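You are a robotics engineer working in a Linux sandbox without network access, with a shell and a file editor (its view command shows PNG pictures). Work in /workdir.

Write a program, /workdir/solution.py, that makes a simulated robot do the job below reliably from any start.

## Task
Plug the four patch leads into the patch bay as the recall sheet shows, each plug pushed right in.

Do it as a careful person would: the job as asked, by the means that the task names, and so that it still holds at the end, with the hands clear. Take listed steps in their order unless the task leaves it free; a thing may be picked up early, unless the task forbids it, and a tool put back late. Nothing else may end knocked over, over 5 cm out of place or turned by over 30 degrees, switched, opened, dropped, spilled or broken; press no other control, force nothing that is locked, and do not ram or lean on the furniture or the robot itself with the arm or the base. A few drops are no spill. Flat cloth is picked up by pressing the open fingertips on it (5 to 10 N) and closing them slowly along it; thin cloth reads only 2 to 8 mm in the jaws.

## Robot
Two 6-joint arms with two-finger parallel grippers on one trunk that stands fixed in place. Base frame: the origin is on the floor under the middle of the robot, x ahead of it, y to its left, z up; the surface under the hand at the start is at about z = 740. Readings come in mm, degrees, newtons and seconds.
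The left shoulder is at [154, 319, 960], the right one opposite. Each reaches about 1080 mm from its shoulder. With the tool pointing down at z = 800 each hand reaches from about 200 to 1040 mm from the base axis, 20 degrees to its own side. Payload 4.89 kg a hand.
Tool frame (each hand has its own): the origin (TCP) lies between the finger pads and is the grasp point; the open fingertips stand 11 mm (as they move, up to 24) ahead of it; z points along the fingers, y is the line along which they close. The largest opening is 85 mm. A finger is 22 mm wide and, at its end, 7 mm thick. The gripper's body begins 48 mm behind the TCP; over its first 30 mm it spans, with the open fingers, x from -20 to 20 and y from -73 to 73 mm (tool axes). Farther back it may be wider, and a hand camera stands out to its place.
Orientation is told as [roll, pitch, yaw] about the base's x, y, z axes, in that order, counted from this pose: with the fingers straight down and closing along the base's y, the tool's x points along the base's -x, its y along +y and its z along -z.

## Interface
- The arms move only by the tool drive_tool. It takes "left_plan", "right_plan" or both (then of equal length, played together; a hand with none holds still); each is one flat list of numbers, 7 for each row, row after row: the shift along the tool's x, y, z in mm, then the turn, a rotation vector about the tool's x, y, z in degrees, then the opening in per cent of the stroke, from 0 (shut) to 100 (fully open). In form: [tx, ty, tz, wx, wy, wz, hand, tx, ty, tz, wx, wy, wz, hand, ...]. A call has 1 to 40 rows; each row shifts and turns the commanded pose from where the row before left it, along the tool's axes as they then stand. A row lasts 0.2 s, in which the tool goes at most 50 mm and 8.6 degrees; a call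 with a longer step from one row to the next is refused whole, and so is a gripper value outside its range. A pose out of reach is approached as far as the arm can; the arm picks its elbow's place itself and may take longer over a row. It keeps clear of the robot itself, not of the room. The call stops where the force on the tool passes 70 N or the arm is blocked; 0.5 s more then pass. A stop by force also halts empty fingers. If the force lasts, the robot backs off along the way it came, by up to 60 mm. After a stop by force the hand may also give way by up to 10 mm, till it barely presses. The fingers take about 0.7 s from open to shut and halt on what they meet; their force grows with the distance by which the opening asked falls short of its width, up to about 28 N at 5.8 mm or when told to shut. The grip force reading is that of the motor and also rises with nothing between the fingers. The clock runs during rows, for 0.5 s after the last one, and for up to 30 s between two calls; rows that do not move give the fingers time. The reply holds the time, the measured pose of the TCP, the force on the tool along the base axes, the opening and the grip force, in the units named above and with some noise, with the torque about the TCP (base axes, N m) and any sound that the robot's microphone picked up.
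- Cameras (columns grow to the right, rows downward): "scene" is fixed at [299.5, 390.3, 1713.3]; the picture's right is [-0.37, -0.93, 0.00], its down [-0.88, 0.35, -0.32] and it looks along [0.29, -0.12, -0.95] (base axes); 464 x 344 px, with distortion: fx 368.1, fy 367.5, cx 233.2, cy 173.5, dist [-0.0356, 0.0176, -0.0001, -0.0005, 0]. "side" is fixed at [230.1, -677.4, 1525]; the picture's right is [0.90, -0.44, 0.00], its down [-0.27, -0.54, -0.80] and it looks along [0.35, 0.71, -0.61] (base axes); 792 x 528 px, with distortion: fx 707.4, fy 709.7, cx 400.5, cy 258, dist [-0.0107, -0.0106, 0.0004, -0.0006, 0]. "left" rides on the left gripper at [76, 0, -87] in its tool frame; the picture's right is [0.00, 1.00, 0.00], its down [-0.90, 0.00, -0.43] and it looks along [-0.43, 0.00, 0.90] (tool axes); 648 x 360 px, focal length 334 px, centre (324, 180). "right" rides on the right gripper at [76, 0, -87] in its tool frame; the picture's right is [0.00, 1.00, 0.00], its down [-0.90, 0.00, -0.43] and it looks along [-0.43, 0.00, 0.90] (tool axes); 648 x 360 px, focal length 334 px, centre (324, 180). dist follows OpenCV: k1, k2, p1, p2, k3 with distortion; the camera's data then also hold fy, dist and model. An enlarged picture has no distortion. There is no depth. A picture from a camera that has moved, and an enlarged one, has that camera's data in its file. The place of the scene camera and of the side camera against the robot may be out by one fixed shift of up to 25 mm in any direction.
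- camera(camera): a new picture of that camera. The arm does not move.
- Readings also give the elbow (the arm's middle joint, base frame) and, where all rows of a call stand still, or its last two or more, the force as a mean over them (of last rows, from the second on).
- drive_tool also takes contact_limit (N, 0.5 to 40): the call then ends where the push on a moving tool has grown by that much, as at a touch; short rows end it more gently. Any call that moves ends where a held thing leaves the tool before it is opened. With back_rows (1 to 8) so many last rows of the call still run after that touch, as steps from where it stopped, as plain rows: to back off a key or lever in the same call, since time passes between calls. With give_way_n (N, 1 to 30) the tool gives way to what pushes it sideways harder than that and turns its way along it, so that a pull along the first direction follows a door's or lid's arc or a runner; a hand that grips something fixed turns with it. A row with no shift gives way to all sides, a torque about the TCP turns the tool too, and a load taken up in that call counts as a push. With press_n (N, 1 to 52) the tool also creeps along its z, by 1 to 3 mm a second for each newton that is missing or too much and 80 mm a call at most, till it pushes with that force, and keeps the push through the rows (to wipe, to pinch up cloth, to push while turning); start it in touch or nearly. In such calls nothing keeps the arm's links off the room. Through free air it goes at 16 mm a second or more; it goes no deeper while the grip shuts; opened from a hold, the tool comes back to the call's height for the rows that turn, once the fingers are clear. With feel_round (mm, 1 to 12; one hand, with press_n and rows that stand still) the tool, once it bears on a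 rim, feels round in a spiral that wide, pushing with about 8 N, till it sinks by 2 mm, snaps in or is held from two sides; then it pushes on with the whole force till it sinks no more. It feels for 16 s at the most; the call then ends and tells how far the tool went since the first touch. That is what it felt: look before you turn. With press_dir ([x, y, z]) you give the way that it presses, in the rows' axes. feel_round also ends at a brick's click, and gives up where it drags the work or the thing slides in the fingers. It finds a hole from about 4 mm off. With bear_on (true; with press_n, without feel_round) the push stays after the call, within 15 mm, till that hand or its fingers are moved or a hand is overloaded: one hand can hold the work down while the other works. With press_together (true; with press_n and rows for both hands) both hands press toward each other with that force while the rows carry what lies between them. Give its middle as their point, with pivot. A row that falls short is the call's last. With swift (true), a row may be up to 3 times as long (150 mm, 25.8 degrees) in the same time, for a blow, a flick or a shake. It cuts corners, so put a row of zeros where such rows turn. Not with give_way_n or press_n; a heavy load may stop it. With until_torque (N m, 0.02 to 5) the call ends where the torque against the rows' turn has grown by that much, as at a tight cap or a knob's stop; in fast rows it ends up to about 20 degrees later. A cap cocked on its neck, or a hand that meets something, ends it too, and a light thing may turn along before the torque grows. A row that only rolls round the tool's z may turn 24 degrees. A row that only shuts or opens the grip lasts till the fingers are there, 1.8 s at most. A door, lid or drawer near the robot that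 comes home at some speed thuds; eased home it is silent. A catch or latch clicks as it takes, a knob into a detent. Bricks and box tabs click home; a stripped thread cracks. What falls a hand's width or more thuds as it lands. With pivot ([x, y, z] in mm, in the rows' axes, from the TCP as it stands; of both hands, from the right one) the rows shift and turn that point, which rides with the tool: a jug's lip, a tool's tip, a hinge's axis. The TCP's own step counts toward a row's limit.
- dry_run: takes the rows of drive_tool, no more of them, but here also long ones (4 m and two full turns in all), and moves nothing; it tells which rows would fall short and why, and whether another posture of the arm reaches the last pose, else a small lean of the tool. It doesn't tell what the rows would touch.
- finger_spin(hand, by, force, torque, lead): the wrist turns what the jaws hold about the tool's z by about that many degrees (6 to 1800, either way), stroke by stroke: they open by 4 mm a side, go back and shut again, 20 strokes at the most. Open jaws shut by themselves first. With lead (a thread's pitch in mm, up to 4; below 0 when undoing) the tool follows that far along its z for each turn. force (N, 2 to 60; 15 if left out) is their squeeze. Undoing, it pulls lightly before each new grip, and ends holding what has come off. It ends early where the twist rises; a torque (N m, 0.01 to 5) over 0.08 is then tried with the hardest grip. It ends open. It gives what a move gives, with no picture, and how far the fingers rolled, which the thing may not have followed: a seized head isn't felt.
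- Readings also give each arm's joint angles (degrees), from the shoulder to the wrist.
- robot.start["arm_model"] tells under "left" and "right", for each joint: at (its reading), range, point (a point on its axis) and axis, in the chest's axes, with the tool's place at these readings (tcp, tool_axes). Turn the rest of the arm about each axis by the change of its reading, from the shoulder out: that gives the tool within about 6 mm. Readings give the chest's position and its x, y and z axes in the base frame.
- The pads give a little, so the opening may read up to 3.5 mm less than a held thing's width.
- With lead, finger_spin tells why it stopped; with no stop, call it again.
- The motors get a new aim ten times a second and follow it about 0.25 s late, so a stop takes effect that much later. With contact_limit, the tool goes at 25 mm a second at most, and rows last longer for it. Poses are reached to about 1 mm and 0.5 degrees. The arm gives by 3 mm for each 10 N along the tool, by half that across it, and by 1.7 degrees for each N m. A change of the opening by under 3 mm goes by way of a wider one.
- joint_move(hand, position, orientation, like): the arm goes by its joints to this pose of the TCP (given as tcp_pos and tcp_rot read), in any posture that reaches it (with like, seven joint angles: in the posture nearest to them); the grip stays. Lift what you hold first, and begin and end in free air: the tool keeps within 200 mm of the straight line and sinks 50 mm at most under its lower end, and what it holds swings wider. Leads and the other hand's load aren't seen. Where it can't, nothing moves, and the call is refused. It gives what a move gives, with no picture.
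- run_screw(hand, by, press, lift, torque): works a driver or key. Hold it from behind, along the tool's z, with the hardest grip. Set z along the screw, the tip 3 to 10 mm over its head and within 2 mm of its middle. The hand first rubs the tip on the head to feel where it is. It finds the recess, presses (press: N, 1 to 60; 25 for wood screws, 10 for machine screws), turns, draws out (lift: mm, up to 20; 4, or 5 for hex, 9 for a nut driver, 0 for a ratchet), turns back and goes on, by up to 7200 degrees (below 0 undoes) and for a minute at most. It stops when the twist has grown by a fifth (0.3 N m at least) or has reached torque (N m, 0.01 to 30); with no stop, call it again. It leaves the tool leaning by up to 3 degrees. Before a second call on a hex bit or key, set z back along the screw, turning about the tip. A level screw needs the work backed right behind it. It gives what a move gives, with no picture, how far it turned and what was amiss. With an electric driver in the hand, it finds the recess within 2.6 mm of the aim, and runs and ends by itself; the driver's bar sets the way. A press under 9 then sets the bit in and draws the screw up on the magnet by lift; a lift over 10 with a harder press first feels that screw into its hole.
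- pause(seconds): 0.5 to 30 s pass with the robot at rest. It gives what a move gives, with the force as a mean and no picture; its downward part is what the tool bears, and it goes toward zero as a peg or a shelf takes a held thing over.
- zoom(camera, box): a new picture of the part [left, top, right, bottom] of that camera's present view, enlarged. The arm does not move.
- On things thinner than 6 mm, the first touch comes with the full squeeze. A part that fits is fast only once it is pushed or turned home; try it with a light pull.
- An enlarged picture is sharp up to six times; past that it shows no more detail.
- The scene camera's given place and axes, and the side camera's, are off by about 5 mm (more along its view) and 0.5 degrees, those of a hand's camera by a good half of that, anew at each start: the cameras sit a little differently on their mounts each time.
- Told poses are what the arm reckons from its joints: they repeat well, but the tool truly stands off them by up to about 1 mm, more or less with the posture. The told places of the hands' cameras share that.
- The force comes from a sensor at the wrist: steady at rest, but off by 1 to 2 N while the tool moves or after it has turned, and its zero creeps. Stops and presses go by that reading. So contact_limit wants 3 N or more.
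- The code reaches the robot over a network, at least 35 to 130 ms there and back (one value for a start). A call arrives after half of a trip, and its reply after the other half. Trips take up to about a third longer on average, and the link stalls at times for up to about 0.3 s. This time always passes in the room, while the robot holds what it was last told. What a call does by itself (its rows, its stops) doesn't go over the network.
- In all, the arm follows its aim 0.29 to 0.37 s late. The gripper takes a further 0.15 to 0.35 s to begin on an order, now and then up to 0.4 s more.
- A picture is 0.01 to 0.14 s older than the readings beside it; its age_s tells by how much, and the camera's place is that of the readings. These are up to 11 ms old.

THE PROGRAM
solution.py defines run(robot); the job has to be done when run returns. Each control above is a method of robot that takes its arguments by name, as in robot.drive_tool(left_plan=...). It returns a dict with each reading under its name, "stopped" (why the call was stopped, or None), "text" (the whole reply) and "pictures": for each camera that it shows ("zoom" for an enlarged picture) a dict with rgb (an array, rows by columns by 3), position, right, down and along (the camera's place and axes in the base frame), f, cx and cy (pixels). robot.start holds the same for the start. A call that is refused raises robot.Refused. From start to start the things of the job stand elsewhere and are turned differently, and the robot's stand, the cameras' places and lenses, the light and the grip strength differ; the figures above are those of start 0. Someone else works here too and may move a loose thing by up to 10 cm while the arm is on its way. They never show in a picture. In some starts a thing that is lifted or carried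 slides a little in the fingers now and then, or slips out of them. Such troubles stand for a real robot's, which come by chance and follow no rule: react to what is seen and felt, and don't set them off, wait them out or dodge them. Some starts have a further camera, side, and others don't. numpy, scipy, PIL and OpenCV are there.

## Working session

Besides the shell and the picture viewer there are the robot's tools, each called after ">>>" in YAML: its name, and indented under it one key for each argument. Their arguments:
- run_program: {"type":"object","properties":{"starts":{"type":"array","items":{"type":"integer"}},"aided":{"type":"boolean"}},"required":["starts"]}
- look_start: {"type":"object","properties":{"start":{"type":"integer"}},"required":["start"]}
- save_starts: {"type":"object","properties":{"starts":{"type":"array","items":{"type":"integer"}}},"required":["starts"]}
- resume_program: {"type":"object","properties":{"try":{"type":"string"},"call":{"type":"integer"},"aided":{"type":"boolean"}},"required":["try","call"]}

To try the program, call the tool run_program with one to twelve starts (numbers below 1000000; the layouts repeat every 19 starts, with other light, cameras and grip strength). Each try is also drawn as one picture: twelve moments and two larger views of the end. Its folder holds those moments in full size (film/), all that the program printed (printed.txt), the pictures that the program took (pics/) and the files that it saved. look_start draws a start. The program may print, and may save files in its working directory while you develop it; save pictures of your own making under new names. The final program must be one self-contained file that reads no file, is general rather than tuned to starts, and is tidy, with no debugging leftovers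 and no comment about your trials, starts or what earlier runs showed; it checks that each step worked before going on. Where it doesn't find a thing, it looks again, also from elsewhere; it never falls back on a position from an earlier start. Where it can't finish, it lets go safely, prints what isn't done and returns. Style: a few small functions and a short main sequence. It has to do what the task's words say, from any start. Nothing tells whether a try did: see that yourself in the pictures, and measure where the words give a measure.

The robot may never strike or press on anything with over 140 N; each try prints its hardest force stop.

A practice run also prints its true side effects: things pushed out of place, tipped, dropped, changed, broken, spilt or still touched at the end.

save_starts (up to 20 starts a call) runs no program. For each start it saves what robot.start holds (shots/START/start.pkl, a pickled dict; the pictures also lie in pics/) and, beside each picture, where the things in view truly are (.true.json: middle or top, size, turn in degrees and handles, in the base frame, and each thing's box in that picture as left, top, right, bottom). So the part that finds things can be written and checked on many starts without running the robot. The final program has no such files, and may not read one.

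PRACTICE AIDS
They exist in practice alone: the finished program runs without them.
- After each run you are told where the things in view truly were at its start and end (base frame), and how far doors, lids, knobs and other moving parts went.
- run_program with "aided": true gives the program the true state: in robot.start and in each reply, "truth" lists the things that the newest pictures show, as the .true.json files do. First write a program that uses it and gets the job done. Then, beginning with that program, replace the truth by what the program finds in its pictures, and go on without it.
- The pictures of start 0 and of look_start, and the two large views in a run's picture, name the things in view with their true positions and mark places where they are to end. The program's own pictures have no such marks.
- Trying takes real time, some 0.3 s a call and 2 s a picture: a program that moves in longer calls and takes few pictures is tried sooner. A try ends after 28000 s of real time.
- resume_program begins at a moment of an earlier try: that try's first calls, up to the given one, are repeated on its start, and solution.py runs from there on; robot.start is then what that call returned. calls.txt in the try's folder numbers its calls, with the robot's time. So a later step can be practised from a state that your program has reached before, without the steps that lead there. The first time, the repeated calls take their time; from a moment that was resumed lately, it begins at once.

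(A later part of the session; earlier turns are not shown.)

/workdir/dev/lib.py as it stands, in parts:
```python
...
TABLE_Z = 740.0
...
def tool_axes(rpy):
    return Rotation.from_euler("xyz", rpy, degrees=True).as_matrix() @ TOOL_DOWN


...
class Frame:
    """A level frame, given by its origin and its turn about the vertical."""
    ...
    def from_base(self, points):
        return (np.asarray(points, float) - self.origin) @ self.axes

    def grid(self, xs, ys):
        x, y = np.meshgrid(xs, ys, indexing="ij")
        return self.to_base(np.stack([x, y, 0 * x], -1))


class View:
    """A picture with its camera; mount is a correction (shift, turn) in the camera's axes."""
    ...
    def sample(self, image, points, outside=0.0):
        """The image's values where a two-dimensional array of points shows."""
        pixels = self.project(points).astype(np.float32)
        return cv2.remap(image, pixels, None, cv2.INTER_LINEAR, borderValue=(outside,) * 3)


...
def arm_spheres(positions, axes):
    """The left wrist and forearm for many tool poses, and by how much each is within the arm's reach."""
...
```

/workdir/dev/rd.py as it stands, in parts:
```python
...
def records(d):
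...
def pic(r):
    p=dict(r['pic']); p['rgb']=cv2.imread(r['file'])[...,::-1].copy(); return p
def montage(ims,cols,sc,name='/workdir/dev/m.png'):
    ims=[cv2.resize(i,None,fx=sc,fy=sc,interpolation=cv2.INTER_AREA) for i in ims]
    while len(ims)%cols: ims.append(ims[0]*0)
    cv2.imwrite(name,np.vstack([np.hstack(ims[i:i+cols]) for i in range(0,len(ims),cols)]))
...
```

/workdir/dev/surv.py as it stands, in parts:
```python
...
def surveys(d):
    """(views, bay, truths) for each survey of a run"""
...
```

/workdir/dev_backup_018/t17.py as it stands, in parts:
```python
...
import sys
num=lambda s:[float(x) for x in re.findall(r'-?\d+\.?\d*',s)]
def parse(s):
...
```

View /workdir/dev/m.png

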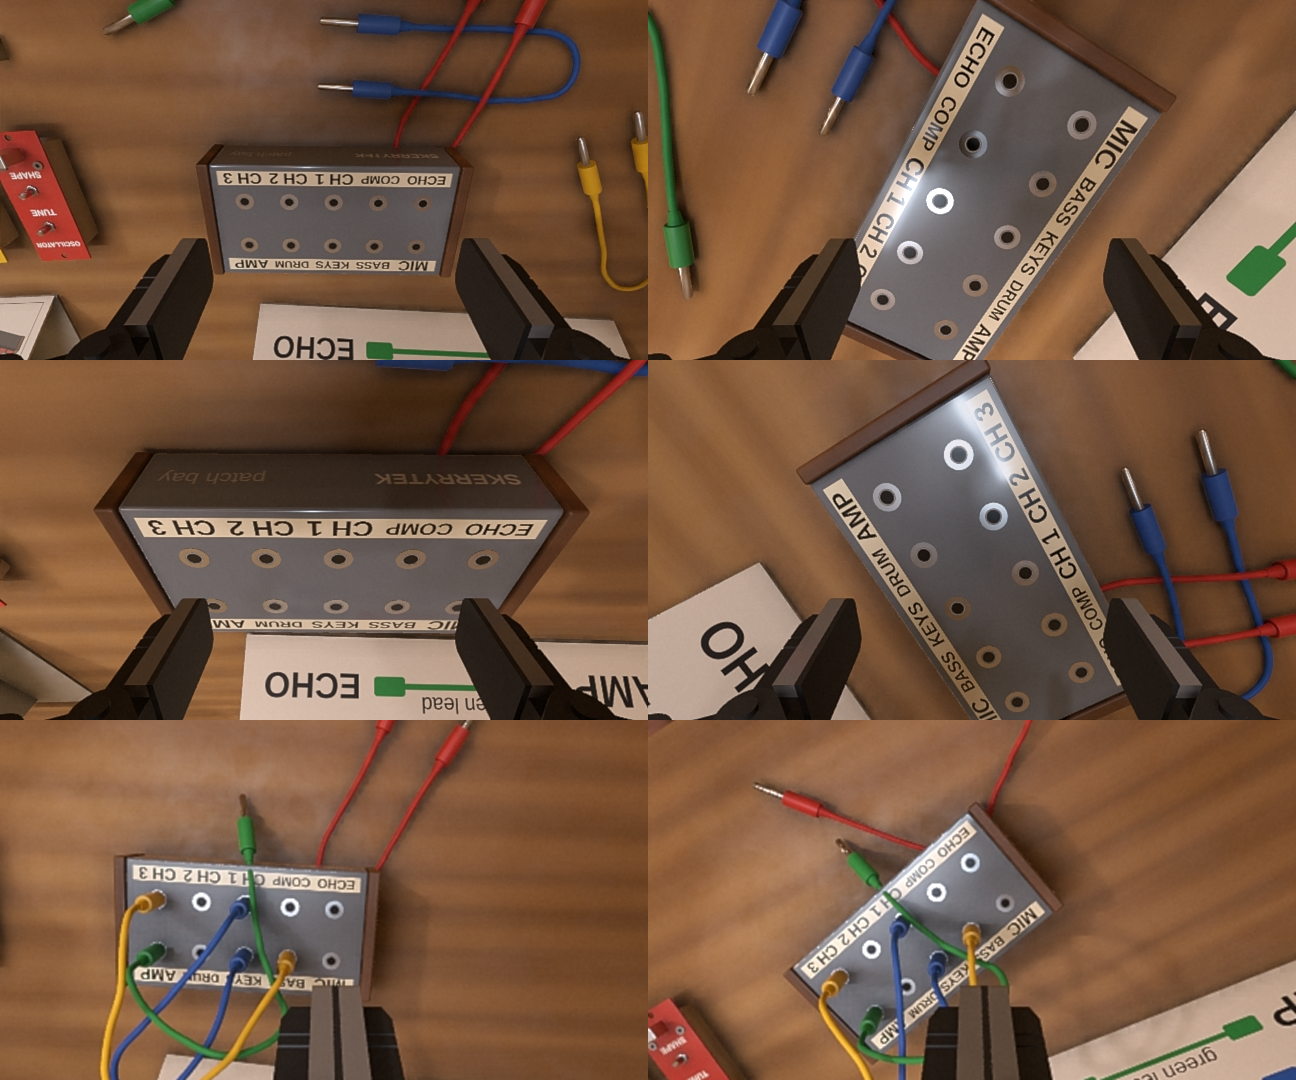

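```bash
cd /workdir/dev; python3 - <<'E'
from surv import *
R,bay,white,S=surveys('../runs/022_start5')
print([t for t in R[0]['truth'] if 'bay' in t['name']], set(t['name'] for t in R[0]['truth']))
B={0:bay,7:Frame([719.3,156.5,790],11.4),8:Frame([700.8,146.6,790],23.5),9:Frame([683.1,136.2,790],34.5),10:Frame([670.3,102.3,790],55.3),11:Frame([670.3,102.3,790],55.3)}
for k,b in B.items():
    for n in S[k]:
        L=[t for t in R[n-1]['truth'] if t['name']=='red patch lead']
        if L: print(k,np.round(b.from_base(np.array(L[0]['corners']))+[0,0,50]).astype(int).tolist()); break
E
grep '^calib' ../runs/022_start{5,6,7}/log.txt | cut -c1-190; sed -n '310,333p;349,372p' ../runs/022_start5/log.txt | grep -v picture | cut -c1-170
```

```text
[{'name': 'patch bay', 'centre': [743.0, 168.0, 767.0], 'size': [220.0, 112.0, 52.0], 'yaw': -93.0, 'tilt': 1, 'foot_top_z': [740.0, 794.0]}] {'green patch lead', 'patch bay', 'green plug', 'yellow plug', 'oscillator module', 'slider cap', 'blue plug', 'red patch lead', 'blue patch lead', 'yellow patch lead', 'thumb nut', 'red plug'}
0 [[-166, 103, 8], [-26, 58, 2], [-14, 81, 2], [-147, 145, 9]]
7 [[-147, 191, 7], [-135, 7, 7], [-46, 59, 2], [-83, 198, 19]]
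8 [[-135, 230, 7], [-131, 7, 7], [-46, 53, 2], [-81, 207, 16]]
9 [[-55, 148, 55], [-124, 14, 7], [-100, 13, 3], [-42, 138, 24]]
10 [[45, 181, 7], [-82, 60, 34], [-55, 28, 52], [52, 118, 54]]
11 [[-57, 249, -22], [23, 76, 102], [27, 85, 123], [-46, 252, -42]]
../runs/022_start5/log.txt:calib [742.1 167.7 790.5  -3.   -2.9  -0.4   5.7   0.1  -0.4  -0.4] [10, 10, 8, 7] 0.10214851163757402 0.2120302669099068
../runs/022_start6/log.txt:calib [757.9 251.5 790.1 -16.5  -0.2  -0.4  -5.2   0.1   0.1   0.1] [10, 10, 8, 10] 0.09703925244787115 0.3265459639441256
../runs/022_start7/log.txt:calib [905.8 215.6 788.5  -0.5  -1.2   0.2  -5.   -0.5   0.5  -0.2] [10, 10, 8, 6] 0.09853616630186934 0.21143011471624107
JOB MIC <red [588.6 341.3 747. ] [-85.  53.  -0.] q0.98> (45, 30, 0, 6.3) True False 2.4
travel 0 43.8
   . 503.5 l [602.7 338.1 965.6] [ 0.3 44.9 -1.8] F [ 0.3 -4.1  5.4] w 38.9 0.1 []  
   . 509.8 l [602.6 337.1 835.4] [-0.1 45.3 -2. ] F [-0.1 -0.1 -0.2] w 38.9 0.0 ['contact_limit']  
close look <red [588.6 341.3 747. ] [-85.  53.  -0.] q0.98> -> <red [588.6 342.7 744.7] [-85.  53.   1.] q0.94> 0.9408884 true <red [588.1 345.  747. ] [-85.  53.   0.] q
   . 513.7 l [603.3 338.9 773.4] [-0.4 44.7 -2.2] F [-0.4 -0.2 -0.1] w 38.9 0.1 ['contact_limit']  
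   . 515.0 l [602.8 339.6 766.3] [ 0.2 45.  -1.8] F [-0.3 -0.4 -0.5] w 38.9 0.0 ['contact_limit']  
   . 516.8 l [603.3 338.7 765.9] [ 0.1 44.8 -1.9] F [ 2.4 -2.  -0.5] w 14.4 31.6 []  
   . 520.5 l [604.3 338.  834.8] [ 0.  44.8 -2. ] F [ 4.5 -3.2 -4.6] w 14.1 32.4 ['contact_limit']  
insert MIC back [-99.9   5.3  -0. ] 0.09191739354827072
travel 0 7.5
   . 524.8 l [604.1 337.  911.1] [-0.1 44.9 -2. ] F [ 2.  -3.6 -4.3] w 14.1 31.6 ['contact_limit'] stopped in row 4 (left hand): the force on the tool changed by as much 
travel 0 7.5
   . 526.2 l [604.2 335.8 914.3] [-0.5 44.9 -2.3] F [ 3.3 -5.1 -8.8] w 14.1 31.2 ['contact_limit'] stopped in row 1 (left hand): the force on the tool changed by as much 
TROUBLE the hand was stopped on its way
   . 532.8 l [602.7 341.2 778.5] [ 0.1 45.  -1.9] F [-0.6  0.3  2.8] w 14.1 31.6 ['contact_limit'] stopped in row 16 (left hand): the force on the tool changed by as much
   . 534.3 l [602.7 341.2 778.5] [ 0.1 45.  -1.9] F [0.4 0.5 0. ] w 24.4 0.0 []  
   . 537.6 l [645.  339.7 820.3] [ 0.1 45.  -1.9] F [ 0.  -0.1 -0.4] w 24.8 0.1 ['contact_limit']  
travel 0 28.3
   . 543.4 l [644.9 339.6 934.1] [ 0.1 45.  -1.9] F [ 0.  -0.2  0.1] w 24.8 0.1 ['contact_limit']  
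   . 546.7 l [ 478.7  328.4 1084.9] [ -0.1 -21.8 -30. ] F [-1.2  1.8 -2.8] w 24.4 0.1 []  
   . 548.6 l [ 478.8  328.4 1084.9] [ -0.1 -21.8 -30. ] F [-1.2  1.9 -3.3] w 0.0 25.3 []  
JOB MIC <red [513.9 305.3 747. ] [-96. -30.  -0.] q0.98> (45, 0, 0, 6.3) True False 0.8
travel 0 20.8
   . 563.5 l [528.2 309.4 966.6] [-0.3 45.2 16.8] F [1.  0.7 1.2] w 24.8 0.0 []  
   . 569.9 l [529.1 309.9 835.4] [-0.2 44.8 16.9] F [ 0.1  0.  -0.4] w 24.8 0.1 ['contact_limit']  
close look <red [513.9 305.3 747. ] [-96. -30.  -0.] q0.98> -> <red [514.  307.  749.6] [-94. -28.  17.] q0.94> 0.9921286 true <red [514.1 307.8 747. ] [-95. -30.   0.] q
   . 573.7 l [532.6 312.4 772.9] [ 0.5 54.6 17.4] F [-0.1 -0.8  0.7] w 24.8 0.0 ['contact_limit']  
   . 575.0 l [531.  312.8 764.9] [ 0.3 55.1 16.8] F [-0.6  0.3 -0.1] w 24.8 0.0 ['contact_limit']  
   . 576.6 l [531.  312.8 765. ] [-0.5 54.9 16.1] F [0.4 0.1 0.3] w 13.7 31.6 []  
   . 580.3 l [536.9 314.3 835. ] [-0.5 55.  16. ] F [ 0.7 -0.3 -1. ] w 13.7 31.0 ['contact_limit']  
insert MIC back [-98.  -19.8  -0. ] 0.11407684107277392
travel 0 9.3
   . 583.3 l [538.5 313.3 880. ] [-1.3 54.5 15.3] F [ 3.  -1.6 -3.9] w 14.1 32.1 ['contact_limit'] stopped in row 3 (left hand): the force on the tool changed by as much 
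travel 0 9.8
   . 585.4 l [538.8 311.5 904. ] [-1.  54.7 15.4] F [ 2.9 -3.7 -6.4] w 14.1 31.7 ['contact_limit'] stopped in row 2 (left hand): the force on the tool changed by as much 
TROUBLE the hand was stopped on its way
   . 591.4 l [536.8 314.4 781.5] [-0.1 54.8 16.2] F [-0.5 -0.1  1.6] w 14.1 31.8 ['contact_limit'] stopped in row 14 (left hand): the force on the tool changed by as much
   . 592.9 l [536.8 314.4 781.6] [-0.1 54.8 16.2] F [ 0.1 -0.6  0.1] w 24.8 0.1 []  
   . 596.3 l [583.8 328.8 816.3] [-0.1 54.8 16.2] F [-1.2  0.3 -0.3] w 24.8 0.1 ['contact_limit']  
travel 3 0.5
   . 602.6 l [525.9 317.1 932.5] [-0.1 54.8 16.2] F [ 1.1 -0.1  0.2] w 24.8 0.1 ['contact_limit']  
   . 606.2 l [ 433.6  127.4 1085. ] [ -0.3 -21.9  30.1] F [ 2.   3.3 -4.2] w 24.8 0.0 []  
   . 607.7 l [ 433.7  127.4 1085. ] [ -0.3 -21.8  30.1] F [ 1.9  3.1 -3.9] w 0.0 25.4 []  
```

```bash
cd /workdir/dev; f=../runs/022_start14/log.txt; n=$(grep -n 'JOB CH 1' $f | head -1 | cut -d: -f1); sed -n "$n,+19p" $f | grep -v picture | cut -c1-150; echo; n=$(grep -n 'JOB CH 1' $f | sed -n 4p | cut -d: -f1); sed -n "$n,+17p" $f | grep -v picture | cut -c1-150; echo; n=$(grep -n 'JOB MIC' $f | sed -n 1p | cut -d: -f1); sed -n "$n,+17p" $f | grep -v picture | cut -c1-150; python3 - <<'E'
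from surv import *
R,bay,white,S=surveys('../runs/022_start14')
ims=[]
for n in [1]+[S[k][2] for k in (1,2,3,5,6,8,12)]:
    im=cv2.imread(R[n-1]['file']); im=im[0:300,174:474] if n>1 else im[0:300,174:474]; im=cv2.resize(im,None,fx=1.25,fy=1.25,interpolation=cv2.INTER_CUBIC); cv2.putText(im,str(n),(5,20),0,0.7,(0,255,255),2); ims.append(im)
montage(ims,4,1.0)
E
```

```text
JOB CH 1 <blue [787.7 115.8 803.2] [-80.  41. -44.] q0.86> (45, 0, -25, 8.5) True False 6.1
travel 0 2.0
   . 177.8 l [752.6  93.5 966.8] [23.2 15.2 -9.4] F [0.3 1.4 1.4] w 24.9 0.1 []  ['hardest press of base, trunk or arm so far: 81 N']
   . 182.3 l [752.4  93.  879.9] [23.2 15.2 -9.4] F [ 0.2 -0.4 -0.6] w 24.9 0.1 ['contact_limit']  ['hardest press of base, trunk or arm so far: 81 N'
close look <blue [787.7 115.8 803.2] [-80.  41. -44.] q0.86> -> <blue [787.5 115.7 802.1] [-81.  44. -38.] q0.87> 0.8374576 true <blue [787.5 115.7 80
   . 186.1 l [787.5 103.7 828.4] [ 24.3  18.4 -10. ] F [-0.2 -0.4  0.7] w 24.9 0.1 ['contact_limit']  ['hardest press of base, trunk or arm so far: 81
   . 187.5 l [790.8 105.9 821.9] [ 24.3  18.4 -10. ] F [-0.8  0.2  0.2] w 24.9 0.1 ['contact_limit']  ['hardest press of base, trunk or arm so far: 81
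   . 189.2 l [791.9 106.1 822.5] [ 24.2  18.7 -10.3] F [-0.6  1.7  3.2] w 13.6 44.0 []  ['hardest press of base, trunk or arm so far: 81 N']
   . 192.8 l [791.9 105.4 891.2] [ 24.2  18.8 -10.1] F [ 0.   0.2 -1.3] w 13.2 43.9 ['contact_limit']  ['hardest press of base, trunk or arm so far: 8
insert CH 1 back [-97.9 -20.4  -0. ] 0.0
travel 0 24.3
   . 195.9 l [739.8 104.5 880. ] [14.4 -7.8 -1.4] F [-1.2 -0.1  0.3] w 0.0 35.3 ['contact_limit'] stopped in row 7 (left hand): the held thing left th
travel 0 40.8
   . 200.0 l [665.6 103.  861.5] [  0.2 -44.7  11.5] F [ 0.4 -0.7 -0.3] w 0.0 34.9 ['contact_limit']  ['hardest press of base, trunk or arm so far: 81
TROUBLE the plug was lost on its way
   . 201.6 l [665.6 103.  861.5] [  0.2 -44.7  11.5] F [ 0.4 -0.6  0.2] w 24.9 0.1 []  ['hardest press of base, trunk or arm so far: 81 N']
   . 204.9 l [624.   94.6 904.1] [  0.2 -44.7  11.5] F [-0.1  0.4 -0.4] w 24.9 0.1 ['contact_limit']  ['hardest press of base, trunk or arm so far: 81
travel 0 51.6
   . 207.3 l [624.   94.5 939.2] [  0.2 -44.7  11.5] F [-0.3  0.4  0. ] w 24.9 0.0 ['contact_limit']  ['hardest press of base, trunk or arm so far: 81

JOB CH 1 <blue [736.3 122.4 769.8] [-39.  70. -60.] q1.00> (55, 0, 0, 14.0) False True 11.2
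travel 0 12.5
   . 332.7 l [774.8  14.7 972.2] [  0.1 -15.1  83.5] F [-3.   2.3  0.1] w 30.8 0.0 []  ['hardest press of base, trunk or arm so far: 81 N']
   . 336.8 l [774.   15.1 895.8] [ -0.4 -15.1  84.1] F [ 0.2  0.3 -0.2] w 30.8 0.0 ['contact_limit']  ['hardest press of base, trunk or arm so far: 81
   . 340.1 l [781.   72.7 874.5] [  0.1 -14.7  84. ] F [-0.3 -0.7 -0.6] w 30.8 0.1 ['contact_limit']  ['hardest press of base, trunk or arm so far: 81
   . 341.6 l [781.6  80.6 871.7] [  0.  -15.4  83.5] F [ 0.4  0.4 -0.1] w 30.8 0.0 ['contact_limit']  ['hardest press of base, trunk or arm so far: 81
   . 343.2 l [781.8  80.7 871.5] [  0.  -15.5  83.4] F [0.8 1.  0.2] w 3.5 43.7 []  ['hardest press of base, trunk or arm so far: 81 N']
   . 346.8 l [778.6  42.6 921.4] [  0.3 -15.1  83.4] F [  3.2   4.2 -13.9] w 3.5 43.4 ['contact_limit']  ['hardest press of base, trunk or arm so far:
lay down at <blue [680.2 146.8 767.9] [-78. -16. -60.] q1.00>
travel 0 28.2
   . 350.0 l [764.4  87.1 925.6] [  2.7 -12.1 104.7] F [  4.8  -4.7 -11.2] w 3.5 43.8 ['contact_limit'] stopped in row 5 (left hand): the force on the
travel 0 41.9
   . 355.3 l [735.2 188.6 916.8] [  7.9  -8.5 147.3] F [  4.6  -3.7 -11.8] w 3.5 43.6 ['contact_limit']  ['hardest press of base, trunk or arm so far:
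   . 356.4 l [735.1 188.4 914.9] [  8.1  -8.3 147.3] F [ 2.6 -3.6 -7.3] w 3.5 43.5 ['contact_limit'] stopped in row 3 (left hand): the force on the to
   . 358.5 l [734.9 188.3 915.5] [  8.   -8.3 147.3] F [ 0.1 -0.6  0.1] w 24.9 0.2 []  ['hardest press of base, trunk or arm so far: 81 N']
   . 362.2 l [748.9 192.6 983.3] [  7.7  -9.2 146.8] F [0.5 0.2 0. ] w 24.9 0.1 ['contact_limit']  ['hardest press of base, trunk or arm so far: 81 N'
travel 0 42.6
   . 366.4 l [ 491.8   89.2 1085.1] [ -0.1 -22.   30.4] F [ 3.8 -3.1  2.2] w 24.9 0.0 []  ['hardest press of base, trunk or arm so far: 81 N']

JOB MIC <red [694.2 316.9 747. ] [-99. -16.   0.] q0.97> (45, 0, 0, 14.0) False True 8.2
travel 0 50.0
   . 801.4 l [785.3 337.6 972.5] [ -0.1   7.3 -11.7] F [ 1.   0.7 -0.8] w 30.8 0.0 []  ['hardest press of base, trunk or arm so far: 81 N']
   . 808.5 l [784.6 337.6 820.6] [ -0.1   7.3 -11.7] F [ 0.3 -0.4  0.5] w 30.8 0.0 ['contact_limit']  ['hardest press of base, trunk or arm so far: 81
   . 811.8 l [821.6 330.  771.8] [ -0.1   7.3 -11.7] F [-0.2  0.3  0.8] w 30.8 0.0 ['contact_limit']  ['hardest press of base, trunk or arm so far: 81
   . 813.2 l [827.2 329.  765.8] [  0.2   7.  -12.2] F [ 0.6 -0.4 -1.1] w 30.8 0.0 ['contact_limit']  ['hardest press of base, trunk or arm so far: 81
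   . 814.8 l [827.2 329.  765.8] [  0.2   7.  -12.1] F [ 0.5 -0.5 -1. ] w 4.0 43.7 []  ['hardest press of base, trunk or arm so far: 81 N']
   . 818.5 l [804.9 333.2 832.2] [  0.2   7.  -12.1] F [-0.2  0.3 -0.6] w 4.0 43.3 ['contact_limit']  ['hardest press of base, trunk or arm so far: 81
lay down at <red [595.9  56.1 747. ] [   0. -100.    0.] q1.00>
travel 0 7.9
   . 823.5 l [805.3 333.  930.8] [  0.2   7.  -12.2] F [ 0.5  0.1 -0.6] w 4.0 43.6 ['contact_limit']  ['hardest press of base, trunk or arm so far: 81
   . 828.4 l [ 604.3  387.7 1026.4] [ 0.3 -0.1 68.8] F [-3.4  2.2 -0.9] w 4.0 43.5 []  ['hardest press of base, trunk or arm so far: 81 N']
   . 841.5 l [605.1 188.3 791.1] [-2.6  6.1 69.1] F [-0.3  1.1 -1. ] w 4.0 43.2 ['contact_limit']  ['hardest press of base, trunk or arm so far: 81 N'
   . 843.6 l [605.2 189.4 766.6] [-2.6  6.2 69.1] F [-0.9 -1.   3.1] w 4.0 44.3 ['contact_limit']  ['hardest press of base, trunk or arm so far: 81 N'
   . 845.0 l [605.3 189.3 765.7] [-2.6  6.2 69.1] F [ 0.  -0.5  0.9] w 24.9 0.1 []  ['hardest press of base, trunk or arm so far: 81 N']
   . 848.7 l [605.3 197.3 834.9] [-2.6  6.2 69.1] F [-0.2 -0.2 -1.8] w 24.9 0.3 ['contact_limit']  ['hardest press of base, trunk or arm so far: 81 N'
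travel 0 67.3
   . 853.2 l [604.9 197.5 922.6] [-2.6  6.2 69.1] F [-0.6 -0.3  0.9] w 24.9 0.1 ['contact_limit']  ['heard: thud, thud', 'hardest press of base, trunk
```

View /workdir/dev/m.png

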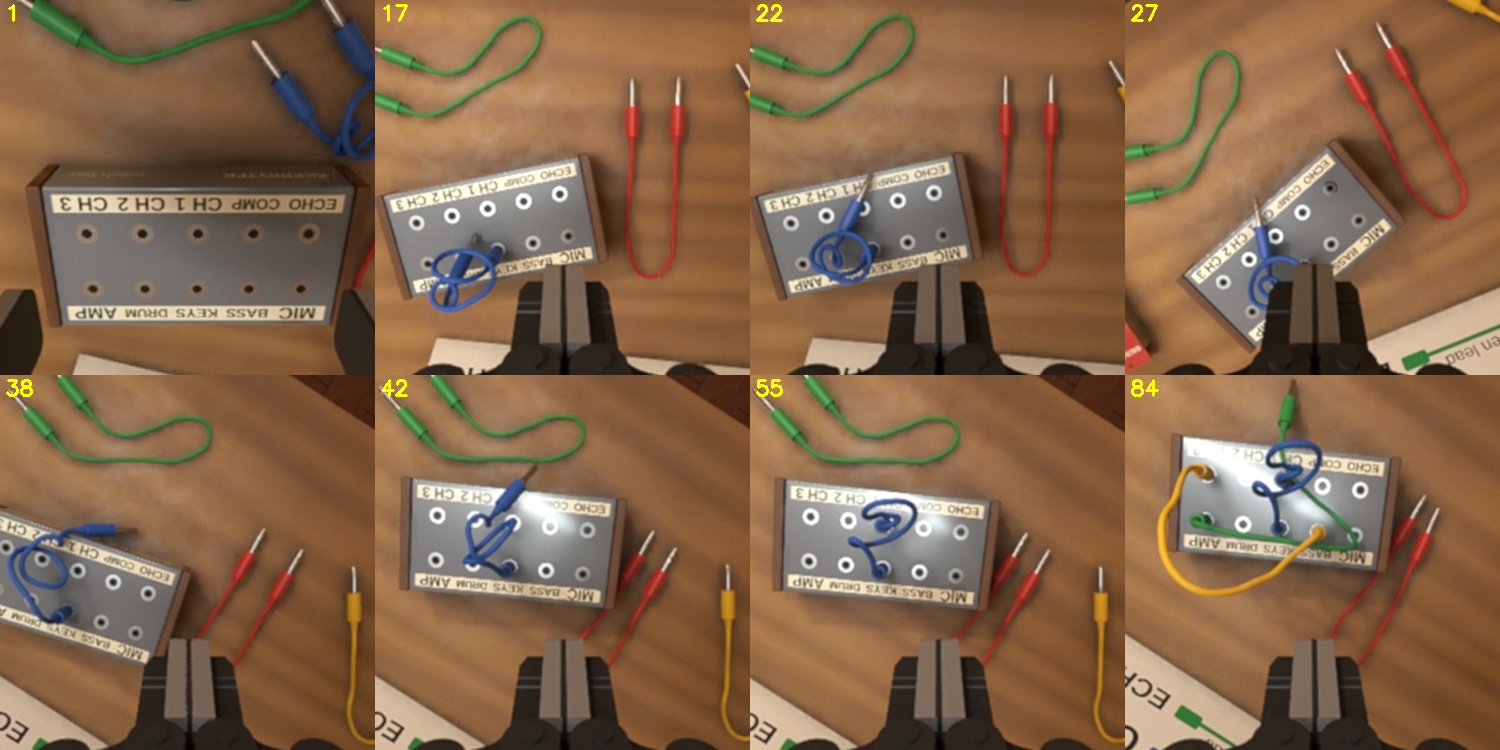

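```bash
cd /workdir/runs; for d in 02[012]_*; do n=$(grep -n 'hardest press' $d/log.txt | head -1 | cut -d: -f1); if [ -n "$n" ]; then echo "== $d max $(grep -o 'so far: [0-9]* N' $d/log.txt | tail -1)"; sed -n "$((n-4)),${n}p" $d/log.txt | cut -c1-170; fi; done
```

```text
== 021_start13 max so far: 78 N
   . 689.7 l [834.1 208.7 855.8] [  0.8 -68.2  14.1] F [-0.5 -0.3 -0.1] w 14.0 22.5 ['contact_limit']  
   picture 71
aim [1.6 0.9 0. ] 3
   . 691.2 l [832.8 209.  851.9] [ -0.3 -67.9  15.2] F [0.2 0.5 0. ] w 14.0 23.2 ['contact_limit']  
   . 697.3 l [832.9 208.4 822.2] [ -1.2 -71.   16.2] F [-0.2  2.  -1.4] w 14.0 23.0 ['press_n', 'press_dir', 'feel_round'] stopped in row 5 (left hand): the arm was block
== 021_start15 max so far: 83 N
   . 535.8 l [706.9 250.5 858.3] [  0.2 -67.9   5.5] F [-0.8  0.4 -0.7] w 14.0 37.0 ['contact_limit']  
   picture 58
aim [-1.3 -0.   0. ] 2
   . 537.2 l [705.7 250.  852.2] [ -0.5 -68.9   6.6] F [-0.1 -0.3  0.1] w 14.0 36.9 ['contact_limit']  
   . 543.2 l [705.3 250.4 825.3] [ -1.2 -71.2   7.2] F [-2.8 -0.5  3.8] w 14.0 37.2 ['press_n', 'press_dir', 'feel_round'] stopped in row 5 (left hand): the arm was block
== 022_start14 max so far: 81 N
   . 87.8 l [803.2 131.9 857.2] [ -0.1 -68.3  11.8] F [ 0.4 -0.3 -0.4] w 13.6 43.9 ['contact_limit']  
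   picture 13
aim [-1.1  0.1  0. ] 7
   . 89.2 l [803.5 132.  849.1] [  0.6 -67.6  11.6] F [-0.3 -0.3 -0.1] w 13.6 42.9 ['contact_limit']  
   . 94.8 l [801.8 131.3 822. ] [  0.  -71.1  12.1] F [-3.8  0.5  1.9] w 13.6 44.2 ['press_n', 'press_dir', 'feel_round'] stopped in row 5 (left hand): the arm was blocke
== 022_start18 max so far: 81 N
   . 700.3 l [843.1 191.5 859.6] [ -0.5 -68.2   3.4] F [-0.7  0.5 -0.3] w 13.9 29.9 ['contact_limit']  
   picture 80
aim [-0.7  0.3  0. ] 2
   . 701.8 l [844.2 191.4 851.5] [ -0.5 -68.2   3.4] F [1.  0.4 0.7] w 13.9 29.9 ['contact_limit']  
   . 708.0 l [842.6 191.5 821.8] [ -0.5 -70.7   3.4] F [-2.2 -1.   1.1] w 13.9 30.1 ['press_n', 'press_dir', 'feel_round'] stopped in row 5 (left hand): the arm was block
== 022_start5 max so far: 68 N
   . 852.3 l [605.3 154.7 859.7] [  0.6 -73.2  24.8] F [-0.6 -0.4 -0.5] w 13.7 31.9 ['contact_limit']  
   picture 82
aim [-4.   0.6  0. ] 3
   . 854.0 l [601.2 155.3 849.5] [  0.6 -73.2  24.8] F [ 0.7 -0.8  0.6] w 13.7 31.4 ['contact_limit']  
   . 860.2 l [601.4 155.  827.7] [ -1.4 -75.   26.5] F [ 3.8  2.2 -5.7] w 13.7 32.1 ['press_n', 'press_dir', 'feel_round'] stopped in row 5 (left hand): the arm was block
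== 022_start7 max so far: 81 N
   . 731.7 l [865.  142.6 859. ] [ -0.8 -67.8   0.4] F [-0.5 -0.6  0.4] w 14.1 30.5 ['contact_limit']  
   picture 75
aim [2.4 0.5 0. ] 4
   . 733.1 l [866.6 141.9 850.5] [  0.4 -67.5  -0.7] F [ 0.4  0.2 -1. ] w 14.1 30.9 ['contact_limit']  
   . 739.5 l [864.9 141.7 820.2] [ -0.2 -70.4  -0.2] F [-1.7  1.3 -0.9] w 14.1 31.1 ['press_n', 'press_dir', 'feel_round'] stopped in row 5 (left hand): the arm was block
```

```bash
cd /workdir/dev; cat > t28.py <<'E'
from lib import *
import sys,re
num=lambda s:[float(x) for x in re.findall(r'-?\d+\.?\d*',s)]
out=[]
for d in sys.argv[1:]:
    L=open(d+'/log.txt').read().split('\n'); c=num([l for l in L if l.startswith('calib')][-1].split(']')[0])
    for l in L:
        if l.startswith('   .') and ' l [' in l:
            x=num(l[l.index('['):]); p,A=np.array(x[:3]),tool_axes(x[3:6]); arm,_=arm_spheres(p[None],A[None]); k=arm[0,:,2].argmin()
            cam=p+A@[82,0,-100]
            if 'press_n' in l or 'blocked' in l or p[2]<800: out.append((round(arm[0,k,2]-740),round(cam[2]-740),k,round(arm[0,k,0]-c[0]),d[-11:],num(l)[0],x[2],x[3:6],'BLOCK' if 'blocked' in l else ''))
seen=set()
for o in sorted(out):
    key=(o[4],o[5]//20)
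    if key not in seen and (o[0]<112 or o[1]<47 or o[-1]): seen.add(key); print(*o)
E
python3 t28.py ../runs/02[012]_*
```

```text
60 35 0 -396 /022_start5 864.3 828.4 [-2.6, -75.2, 27.8] BLOCK
67 36 0 -305 /022_start7 739.5 820.2 [-0.2, -70.4, -0.2] BLOCK
68 37 0 -308 022_start18 708.0 821.8 [-0.5, -70.7, 3.4] BLOCK
68 37 0 -305 /022_start7 741.2 820.2 [-0.4, -70.3, 0.0] 
68 37 0 -277 021_start13 697.3 822.2 [-1.2, -71.0, 16.2] BLOCK
68 37 0 -276 021_start13 701.5 822.3 [-1.1, -71.0, 16.1] BLOCK
68 37 0 -262 022_start14 94.8 822.0 [0.0, -71.1, 12.1] BLOCK
69 32 0 -227 /020_start1 502.9 816.1 [-1.5, -70.5, -30.2] 
69 40 0 -269 021_start15 543.2 825.3 [-1.2, -71.2, 7.2] BLOCK
72 35 0 -213 /022_start6 322.4 819.7 [0.2, -70.8, -36.4] 
90 45 0 -305 021_start13 285.1 819.9 [-2.0, -66.1, 16.4] 
90 148 0 -430 021_start10 154.0 763.4 [-0.1, 55.2, 140.7] 
95 51 0 -368 022_start14 420.6 830.5 [0.1, -68.5, 25.1] 
96 48 0 -261 /022_start5 102.3 815.8 [0.4, -63.1, -2.6] 
97 48 0 -268 022_start18 582.9 816.1 [-0.6, -63.0, 3.9] 
98 50 0 -314 021_start15 730.7 818.2 [-0.1, -63.4, 6.3] 
98 52 0 -367 022_start14 415.1 829.8 [0.8, -67.8, 24.3] 
100 51 0 -308 /020_start8 726.3 817.1 [0.6, -62.5, 2.2] 
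105 52 0 -273 /022_start6 671.4 817.8 [0.0, -62.3, -16.3] 
105 53 0 -314 /020_start2 712.0 817.3 [-0.1, -61.7, 7.2] 
105 53 0 -261 /020_start8 106.1 816.9 [0.1, -61.5, 3.0] 
106 53 0 -259 /020_start4 105.3 816.7 [0.0, -61.2, -7.4] 
107 51 0 -301 /020_start2 445.7 816.2 [-0.5, -61.8, 7.9] 
109 54 0 -300 /020_start4 645.5 816.6 [-0.1, -60.5, -6.8] 
110 56 0 -304 /022_start5 168.3 819.5 [0.7, -61.0, -3.3] 
```

```bash
cd /workdir/dev; f=../runs/022_start14/log.txt; n=$(grep -n 'JOB CH 1' $f | sed -n 5p | cut -d: -f1); sed -n "$((n+10)),+42p" $f | grep -v 'picture\|travel\|loose\|108[0-9]\.\|1[01][0-9][0-9]\.[0-9]\]' | sed "s/\['hardest.*//; s/ \+/ /g" | cut -c1-250; grep -h '^pushed' ../runs/02*/log.txt; python3 - <<'E'
from surv import *
import glob
for d in sorted(glob.glob('../runs/02[012]_*')+glob.glob('../runs/018_start[13]*')+['../runs/015_start11','../runs/014_start0']):
    R,bay,white,S=surveys(d); v=View(pic(R[S[0][0]-1]),R[S[0][0]-1]['mount'])
    v=View(pic(R[S[0][2]-1]),R[S[0][2]-1]['mount'])
    xs=np.arange(-200,-480,-2.0); T=Frame([*bay.origin[:2],TABLE_Z],0).grid(xs,np.arange(-150,250,4.0))
    logs=np.log(v.sample(v.rgb,T).astype(float)+8); e=np.percentile(np.linalg.norm(logs[3:]-logs[:-3],axis=-1),20,axis=1)
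    k=np.flatnonzero(e>0.2); print(d[-7:],round(bay.origin[0]),xs[k[0]] if len(k) else None,round(e.max(),2),end=' | ')
E
```

```text
insert CH 1 back [-91.2 -40.9 -0. ] 0.0
 . 404.0 l [600.5 109.3 859.7] [ -0.8 -67.9 24.6] F [0. 0.8 0. ] w 14.1 44.2 ['contact_limit'] 
watch 45 <blue [ 5.6 0. 21.5] [93. 0. 37.] q1.00> [600.5 109.3 859.7] [ -0.8 -67.9 24.6] 14.1
held 45 az 25 pitch 1.7 tip -1.2 -0.5 q0.42 | err -0.8 1.6 1.4 y -1.2
 . 409.4 l [691.2 149.8 860.5] [ -0.8 -68. 24.6] F [-0.1 -0.8 -0.4] w 14.1 44.1 ['contact_limit'] 
aim [-1.1 0.1 0. ] 8
 . 410.8 l [692.9 149.4 850.9] [ 0.1 -66.4 24.3] F [0.5 0.1 0.4] w 14.1 43.7 ['contact_limit'] 
 . 415.1 l [691.1 149.4 829.8] [ 0.8 -67.8 24.3] F [0.8 1.6 1. ] w 14.1 43.6 ['press_n', 'press_dir', 'feel_round'] stopped in row 5 (left hand): it sank and bears again, or is held from two sides; the commanded pose is now the measured one ['the lef
 . 416.8 l [691.1 149.4 829.8] [ 0.8 -67.7 24.3] F [2.1 0.9 0.5] w 14.1 43.5 ['press_n', 'press_dir'] 
 . 417.9 l [691.1 149.3 831.4] [ 0.7 -67.8 24.5] F [-0.4 0.7 2.4] w 14.1 44.0 ['contact_limit'] stopped in row 3 (left hand): the force on the tool changed by as much as was asked; the commanded pose now lies on the row's line, as far along as the to
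 . 420.6 l [690.5 149.2 830.5] [ 0.1 -68.5 25.1] F [ 0. 1.3 16.9] w 14.1 43.8 ['press_n', 'press_dir'] 
pressed [-1.8 -0.7 11.7] False
 . 422.4 l [690.7 149.2 830.6] [ 0.1 -68.3 25.1] F [-0.3 -0.7 -0.1] w 24.4 0.1 [] 
 . 427.7 l [598.8 105.9 864.3] [ 1.2 -67.7 24.1] F [-0.6 0. -0.4] w 24.4 0.0 ['contact_limit'] 
standing blue 11.0 0.92
 . 431.9 l [598.8 106. 937.3] [ 1.2 -67.7 24.1] F [0. 1.1 0.9] w 24.4 0.1 ['contact_limit'] 
bay 0.74 [-0. 0.2 0. ] 0.1 {'MIC': 4, 'BASS': 3, 'DRUM': 3, 'AMP': 4, 'ECHO': 4, 'COMP': 3, 'CH 2': 3, 'CH 3': 4, 'KEYS': 1, 'CH 1': 1}
pair [<red [704.5 323.9 746. ] [99. 11. -4.] q0.00>, <red [694.6 323.4 746.3] [-100. -1. -5.] q0.00>]
pair [<green [673.6 16. 746.1] [-32. -95. 4.] q0.96>, <green [673.5 15.4 746. ] [-32. -95. 2.] q0.00>]
SURVEY wall 579 kit -49 ['KEYS'] ['CH 1'] r97 r82 y91 y90 g100 missing 1
JOB push home CH 1 [-91.2 -40.9 -0. ] 0.0
 . 453.9 l [654.5 132.8 977. ] [ -0.2 -40.1 24.3] F [ 0. 1.4 -0.6] w 24.9 0.0 [] 
 . 457.7 l [654.9 132.4 909.9] [ -0.2 -40.1 24.3] F [-0.1 -0.2 0.6] w 24.9 0.1 ['contact_limit'] 
pushed [-0.3 -0.9 -0.3] 8.5 True
pushed [-1.  -0.2 -1. ] 8.0 True
pushed [ 0.   0.4 -0.5] 8.0 True
pushed [ 0.  -0.1 -0.5] 7.9 True
pushed [-1.2 -0.4  0.3] 7.7 True
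pushed [-0.5  0.1 -0.7] 7.6 True
pushed [ 0.6 -1.6  0.2] 6.7 True
pushed [ 0.5 -0.5 -0.8] 7.8 True
pushed [ 0.1 -0.5  3.7] 8.1 False
pushed [-0.3 -0.1  3.8] 8.1 False
pushed [ 0.3 -0.4  0.1] 8.5 True
_start0 717 -266.0 4.3 | start11 808 -264.0 4.01 | start14 801 -262.0 4.41 | start16 768 -262.0 4.48 | start18 887 -282.0 3.35 | _start3 799 -264.0 3.92 | _start1 757 -266.0 4.16 | _start2 784 -266.0 4.5 | _start4 819 -266.0 4.16 | _start8 916 -304.0 4.12 | _start9 853 -276.0 3.98 | start10 796 -266.0 3.88 | start12 815 -262.0 3.83 | start13 851 -268.0 4.08 | start15 712 -260.0 4.03 | start17 706 -260.0 3.81 | start14 801 -262.0 4.13 | start18 887 -280.0 3.28 | _start5 742 -264.0 4.05 | _start6 758 -270.0 3.97 | _start7 906 -300.0 4.18 | 
```

```bash
cd /workdir/dev; python3 - <<'E'
from surv import *
R=records('../runs/022_start14'); last=None
for r in R[44:]:
    z=[(t['centre'],t['tilt']) for t in r['truth'] if t['name']=='blue plug' and t['centre'][1]>165]
    if z and z!=last: print(r['n'],z,end='; '); last=z
E
echo; grep -n '^pushed\|^JOB\|^standing\|picture 5[0-9]' ../runs/022_start14/log.txt | sed -n '12,34p' | cut -c1-70; grep -h '^standing' ../runs/02*/log.txt | awk '{print $3}' | sort -n | uniq -c | tr '\n' ';'; for d in ../runs/02*; do tail -n 22 $d/log.txt | grep '^standing' | awk '{printf "%s(%s) ", $3, $4}'; echo; done
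```

```text
45 [([747.0, 175.0, 801.0], 1)]; 
304:   picture 50
307:   picture 51
313:JOB push home CH 1 [-91.2 -40.9  -0. ] 0.0
317:   picture 52
318:standing blue 11.5 0.98
322:pushed [-1.2 -0.4  0.3] 7.7 True
328:   picture 53
331:   picture 54
334:   picture 55
337:   picture 56
344:JOB AMP <green [673.2  15.7 747. ] [-31. -95.   0.] q1.00> (35, -3
348:   picture 57
359:   picture 58
363:   picture 59
371:standing green 0.0 0.91
387:standing blue 2.5 0.79
393:JOB BASS <yellow [645.6 448.1 747. ] [-84. -54.  -0.] q0.94> (210,
431:JOB BASS <yellow [600.8  64.1 747. ] [ 16. -99.   0.] q0.97> (55, 
458:standing yellow 0.5 1.0
474:standing blue 2.0 0.79
479:JOB CH 3 <yellow [642.2 175.  768. ] [-74.  36. -57.] q0.93> (45, 
504:standing yellow 1.0 1.0
520:standing blue 1.5 0.8
      2 -2.0;      4 -1.5;     10 -1.0;     29 -0.5;     66 0.0;     51 0.5;     35 1.0;     13 1.5;      6 2.0;      2 2.5;      1 3.0;      6 3.5;      5 4.0;      1 4.5;      1 5.5;      1 6.5;      2 7.5;      2 11.0;      1 11.5;      1 13.0;-1.0(0.94) 0.0(0.91) -0.5(0.99) 0.5(1.0) 1.0(0.99) -1.0(0.73) 0.0(0.99) -0.5(0.98) 
0.0(0.9) 0.5(0.89) 0.0(0.99) 1.0(0.99) 1.5(0.99) 0.5(0.72) 0.5(0.96) 0.5(1.0) 
0.0(0.87) 0.5(0.79) 0.5(0.99) -0.5(0.77) 2.0(0.94) -1.5(0.73) 1.0(0.99) 0.0(1.0) 
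0.0(0.97) 1.0(0.99) 0.5(0.98) 0.5(0.98) 1.5(0.98) -1.0(0.74) 1.0(0.99) 0.5(0.99) 
-0.5(0.88) 0.5(0.98) 0.5(0.96) 1.0(0.96) 2.0(0.99) -0.5(0.73) 1.0(0.98) 0.0(1.0) 
0.0(0.88) 1.0(0.93) 0.0(0.96) 0.5(0.9) 2.0(0.94) -1.5(0.67) 1.0(0.97) 0.0(0.98) 
0.0(0.97) 0.0(0.99) 0.5(0.98) 0.5(0.93) 1.5(0.98) 0.0(0.77) 0.5(0.99) 0.0(1.0) 
0.5(0.91) 1.0(0.99) 1.0(0.95) 2.0(0.99) 2.5(0.99) 0.0(0.75) 1.5(0.99) 0.5(0.99) 
-1.0(0.94) 0.5(0.97) 0.0(0.97) 1.0(0.99) 1.5(0.96) -0.5(0.76) 0.5(0.99) -0.5(0.98) 
-0.5(0.73) 0.5(0.89) 0.0(1.0) 1.0(0.91) 1.0(0.93) 0.5(0.56) 0.5(0.88) 0.0(0.99) 

-0.5(0.9) 0.5(0.97) 0.0(0.96) 1.0(0.97) 2.0(0.97) -1.0(0.71) 1.0(0.99) 0.0(0.99) 

-1.5(0.44) 0.5(0.68) 0.5(1.0) 0.5(0.93) 1.5(0.92) -2.0(0.71) 1.0(0.98) 0.0(1.0) 
-1.0(0.88) -1.0(0.85) -0.5(0.92) 0.0(0.94) 0.5(0.93) -2.0(0.72) -0.5(0.82) -1.0(0.93) 
```

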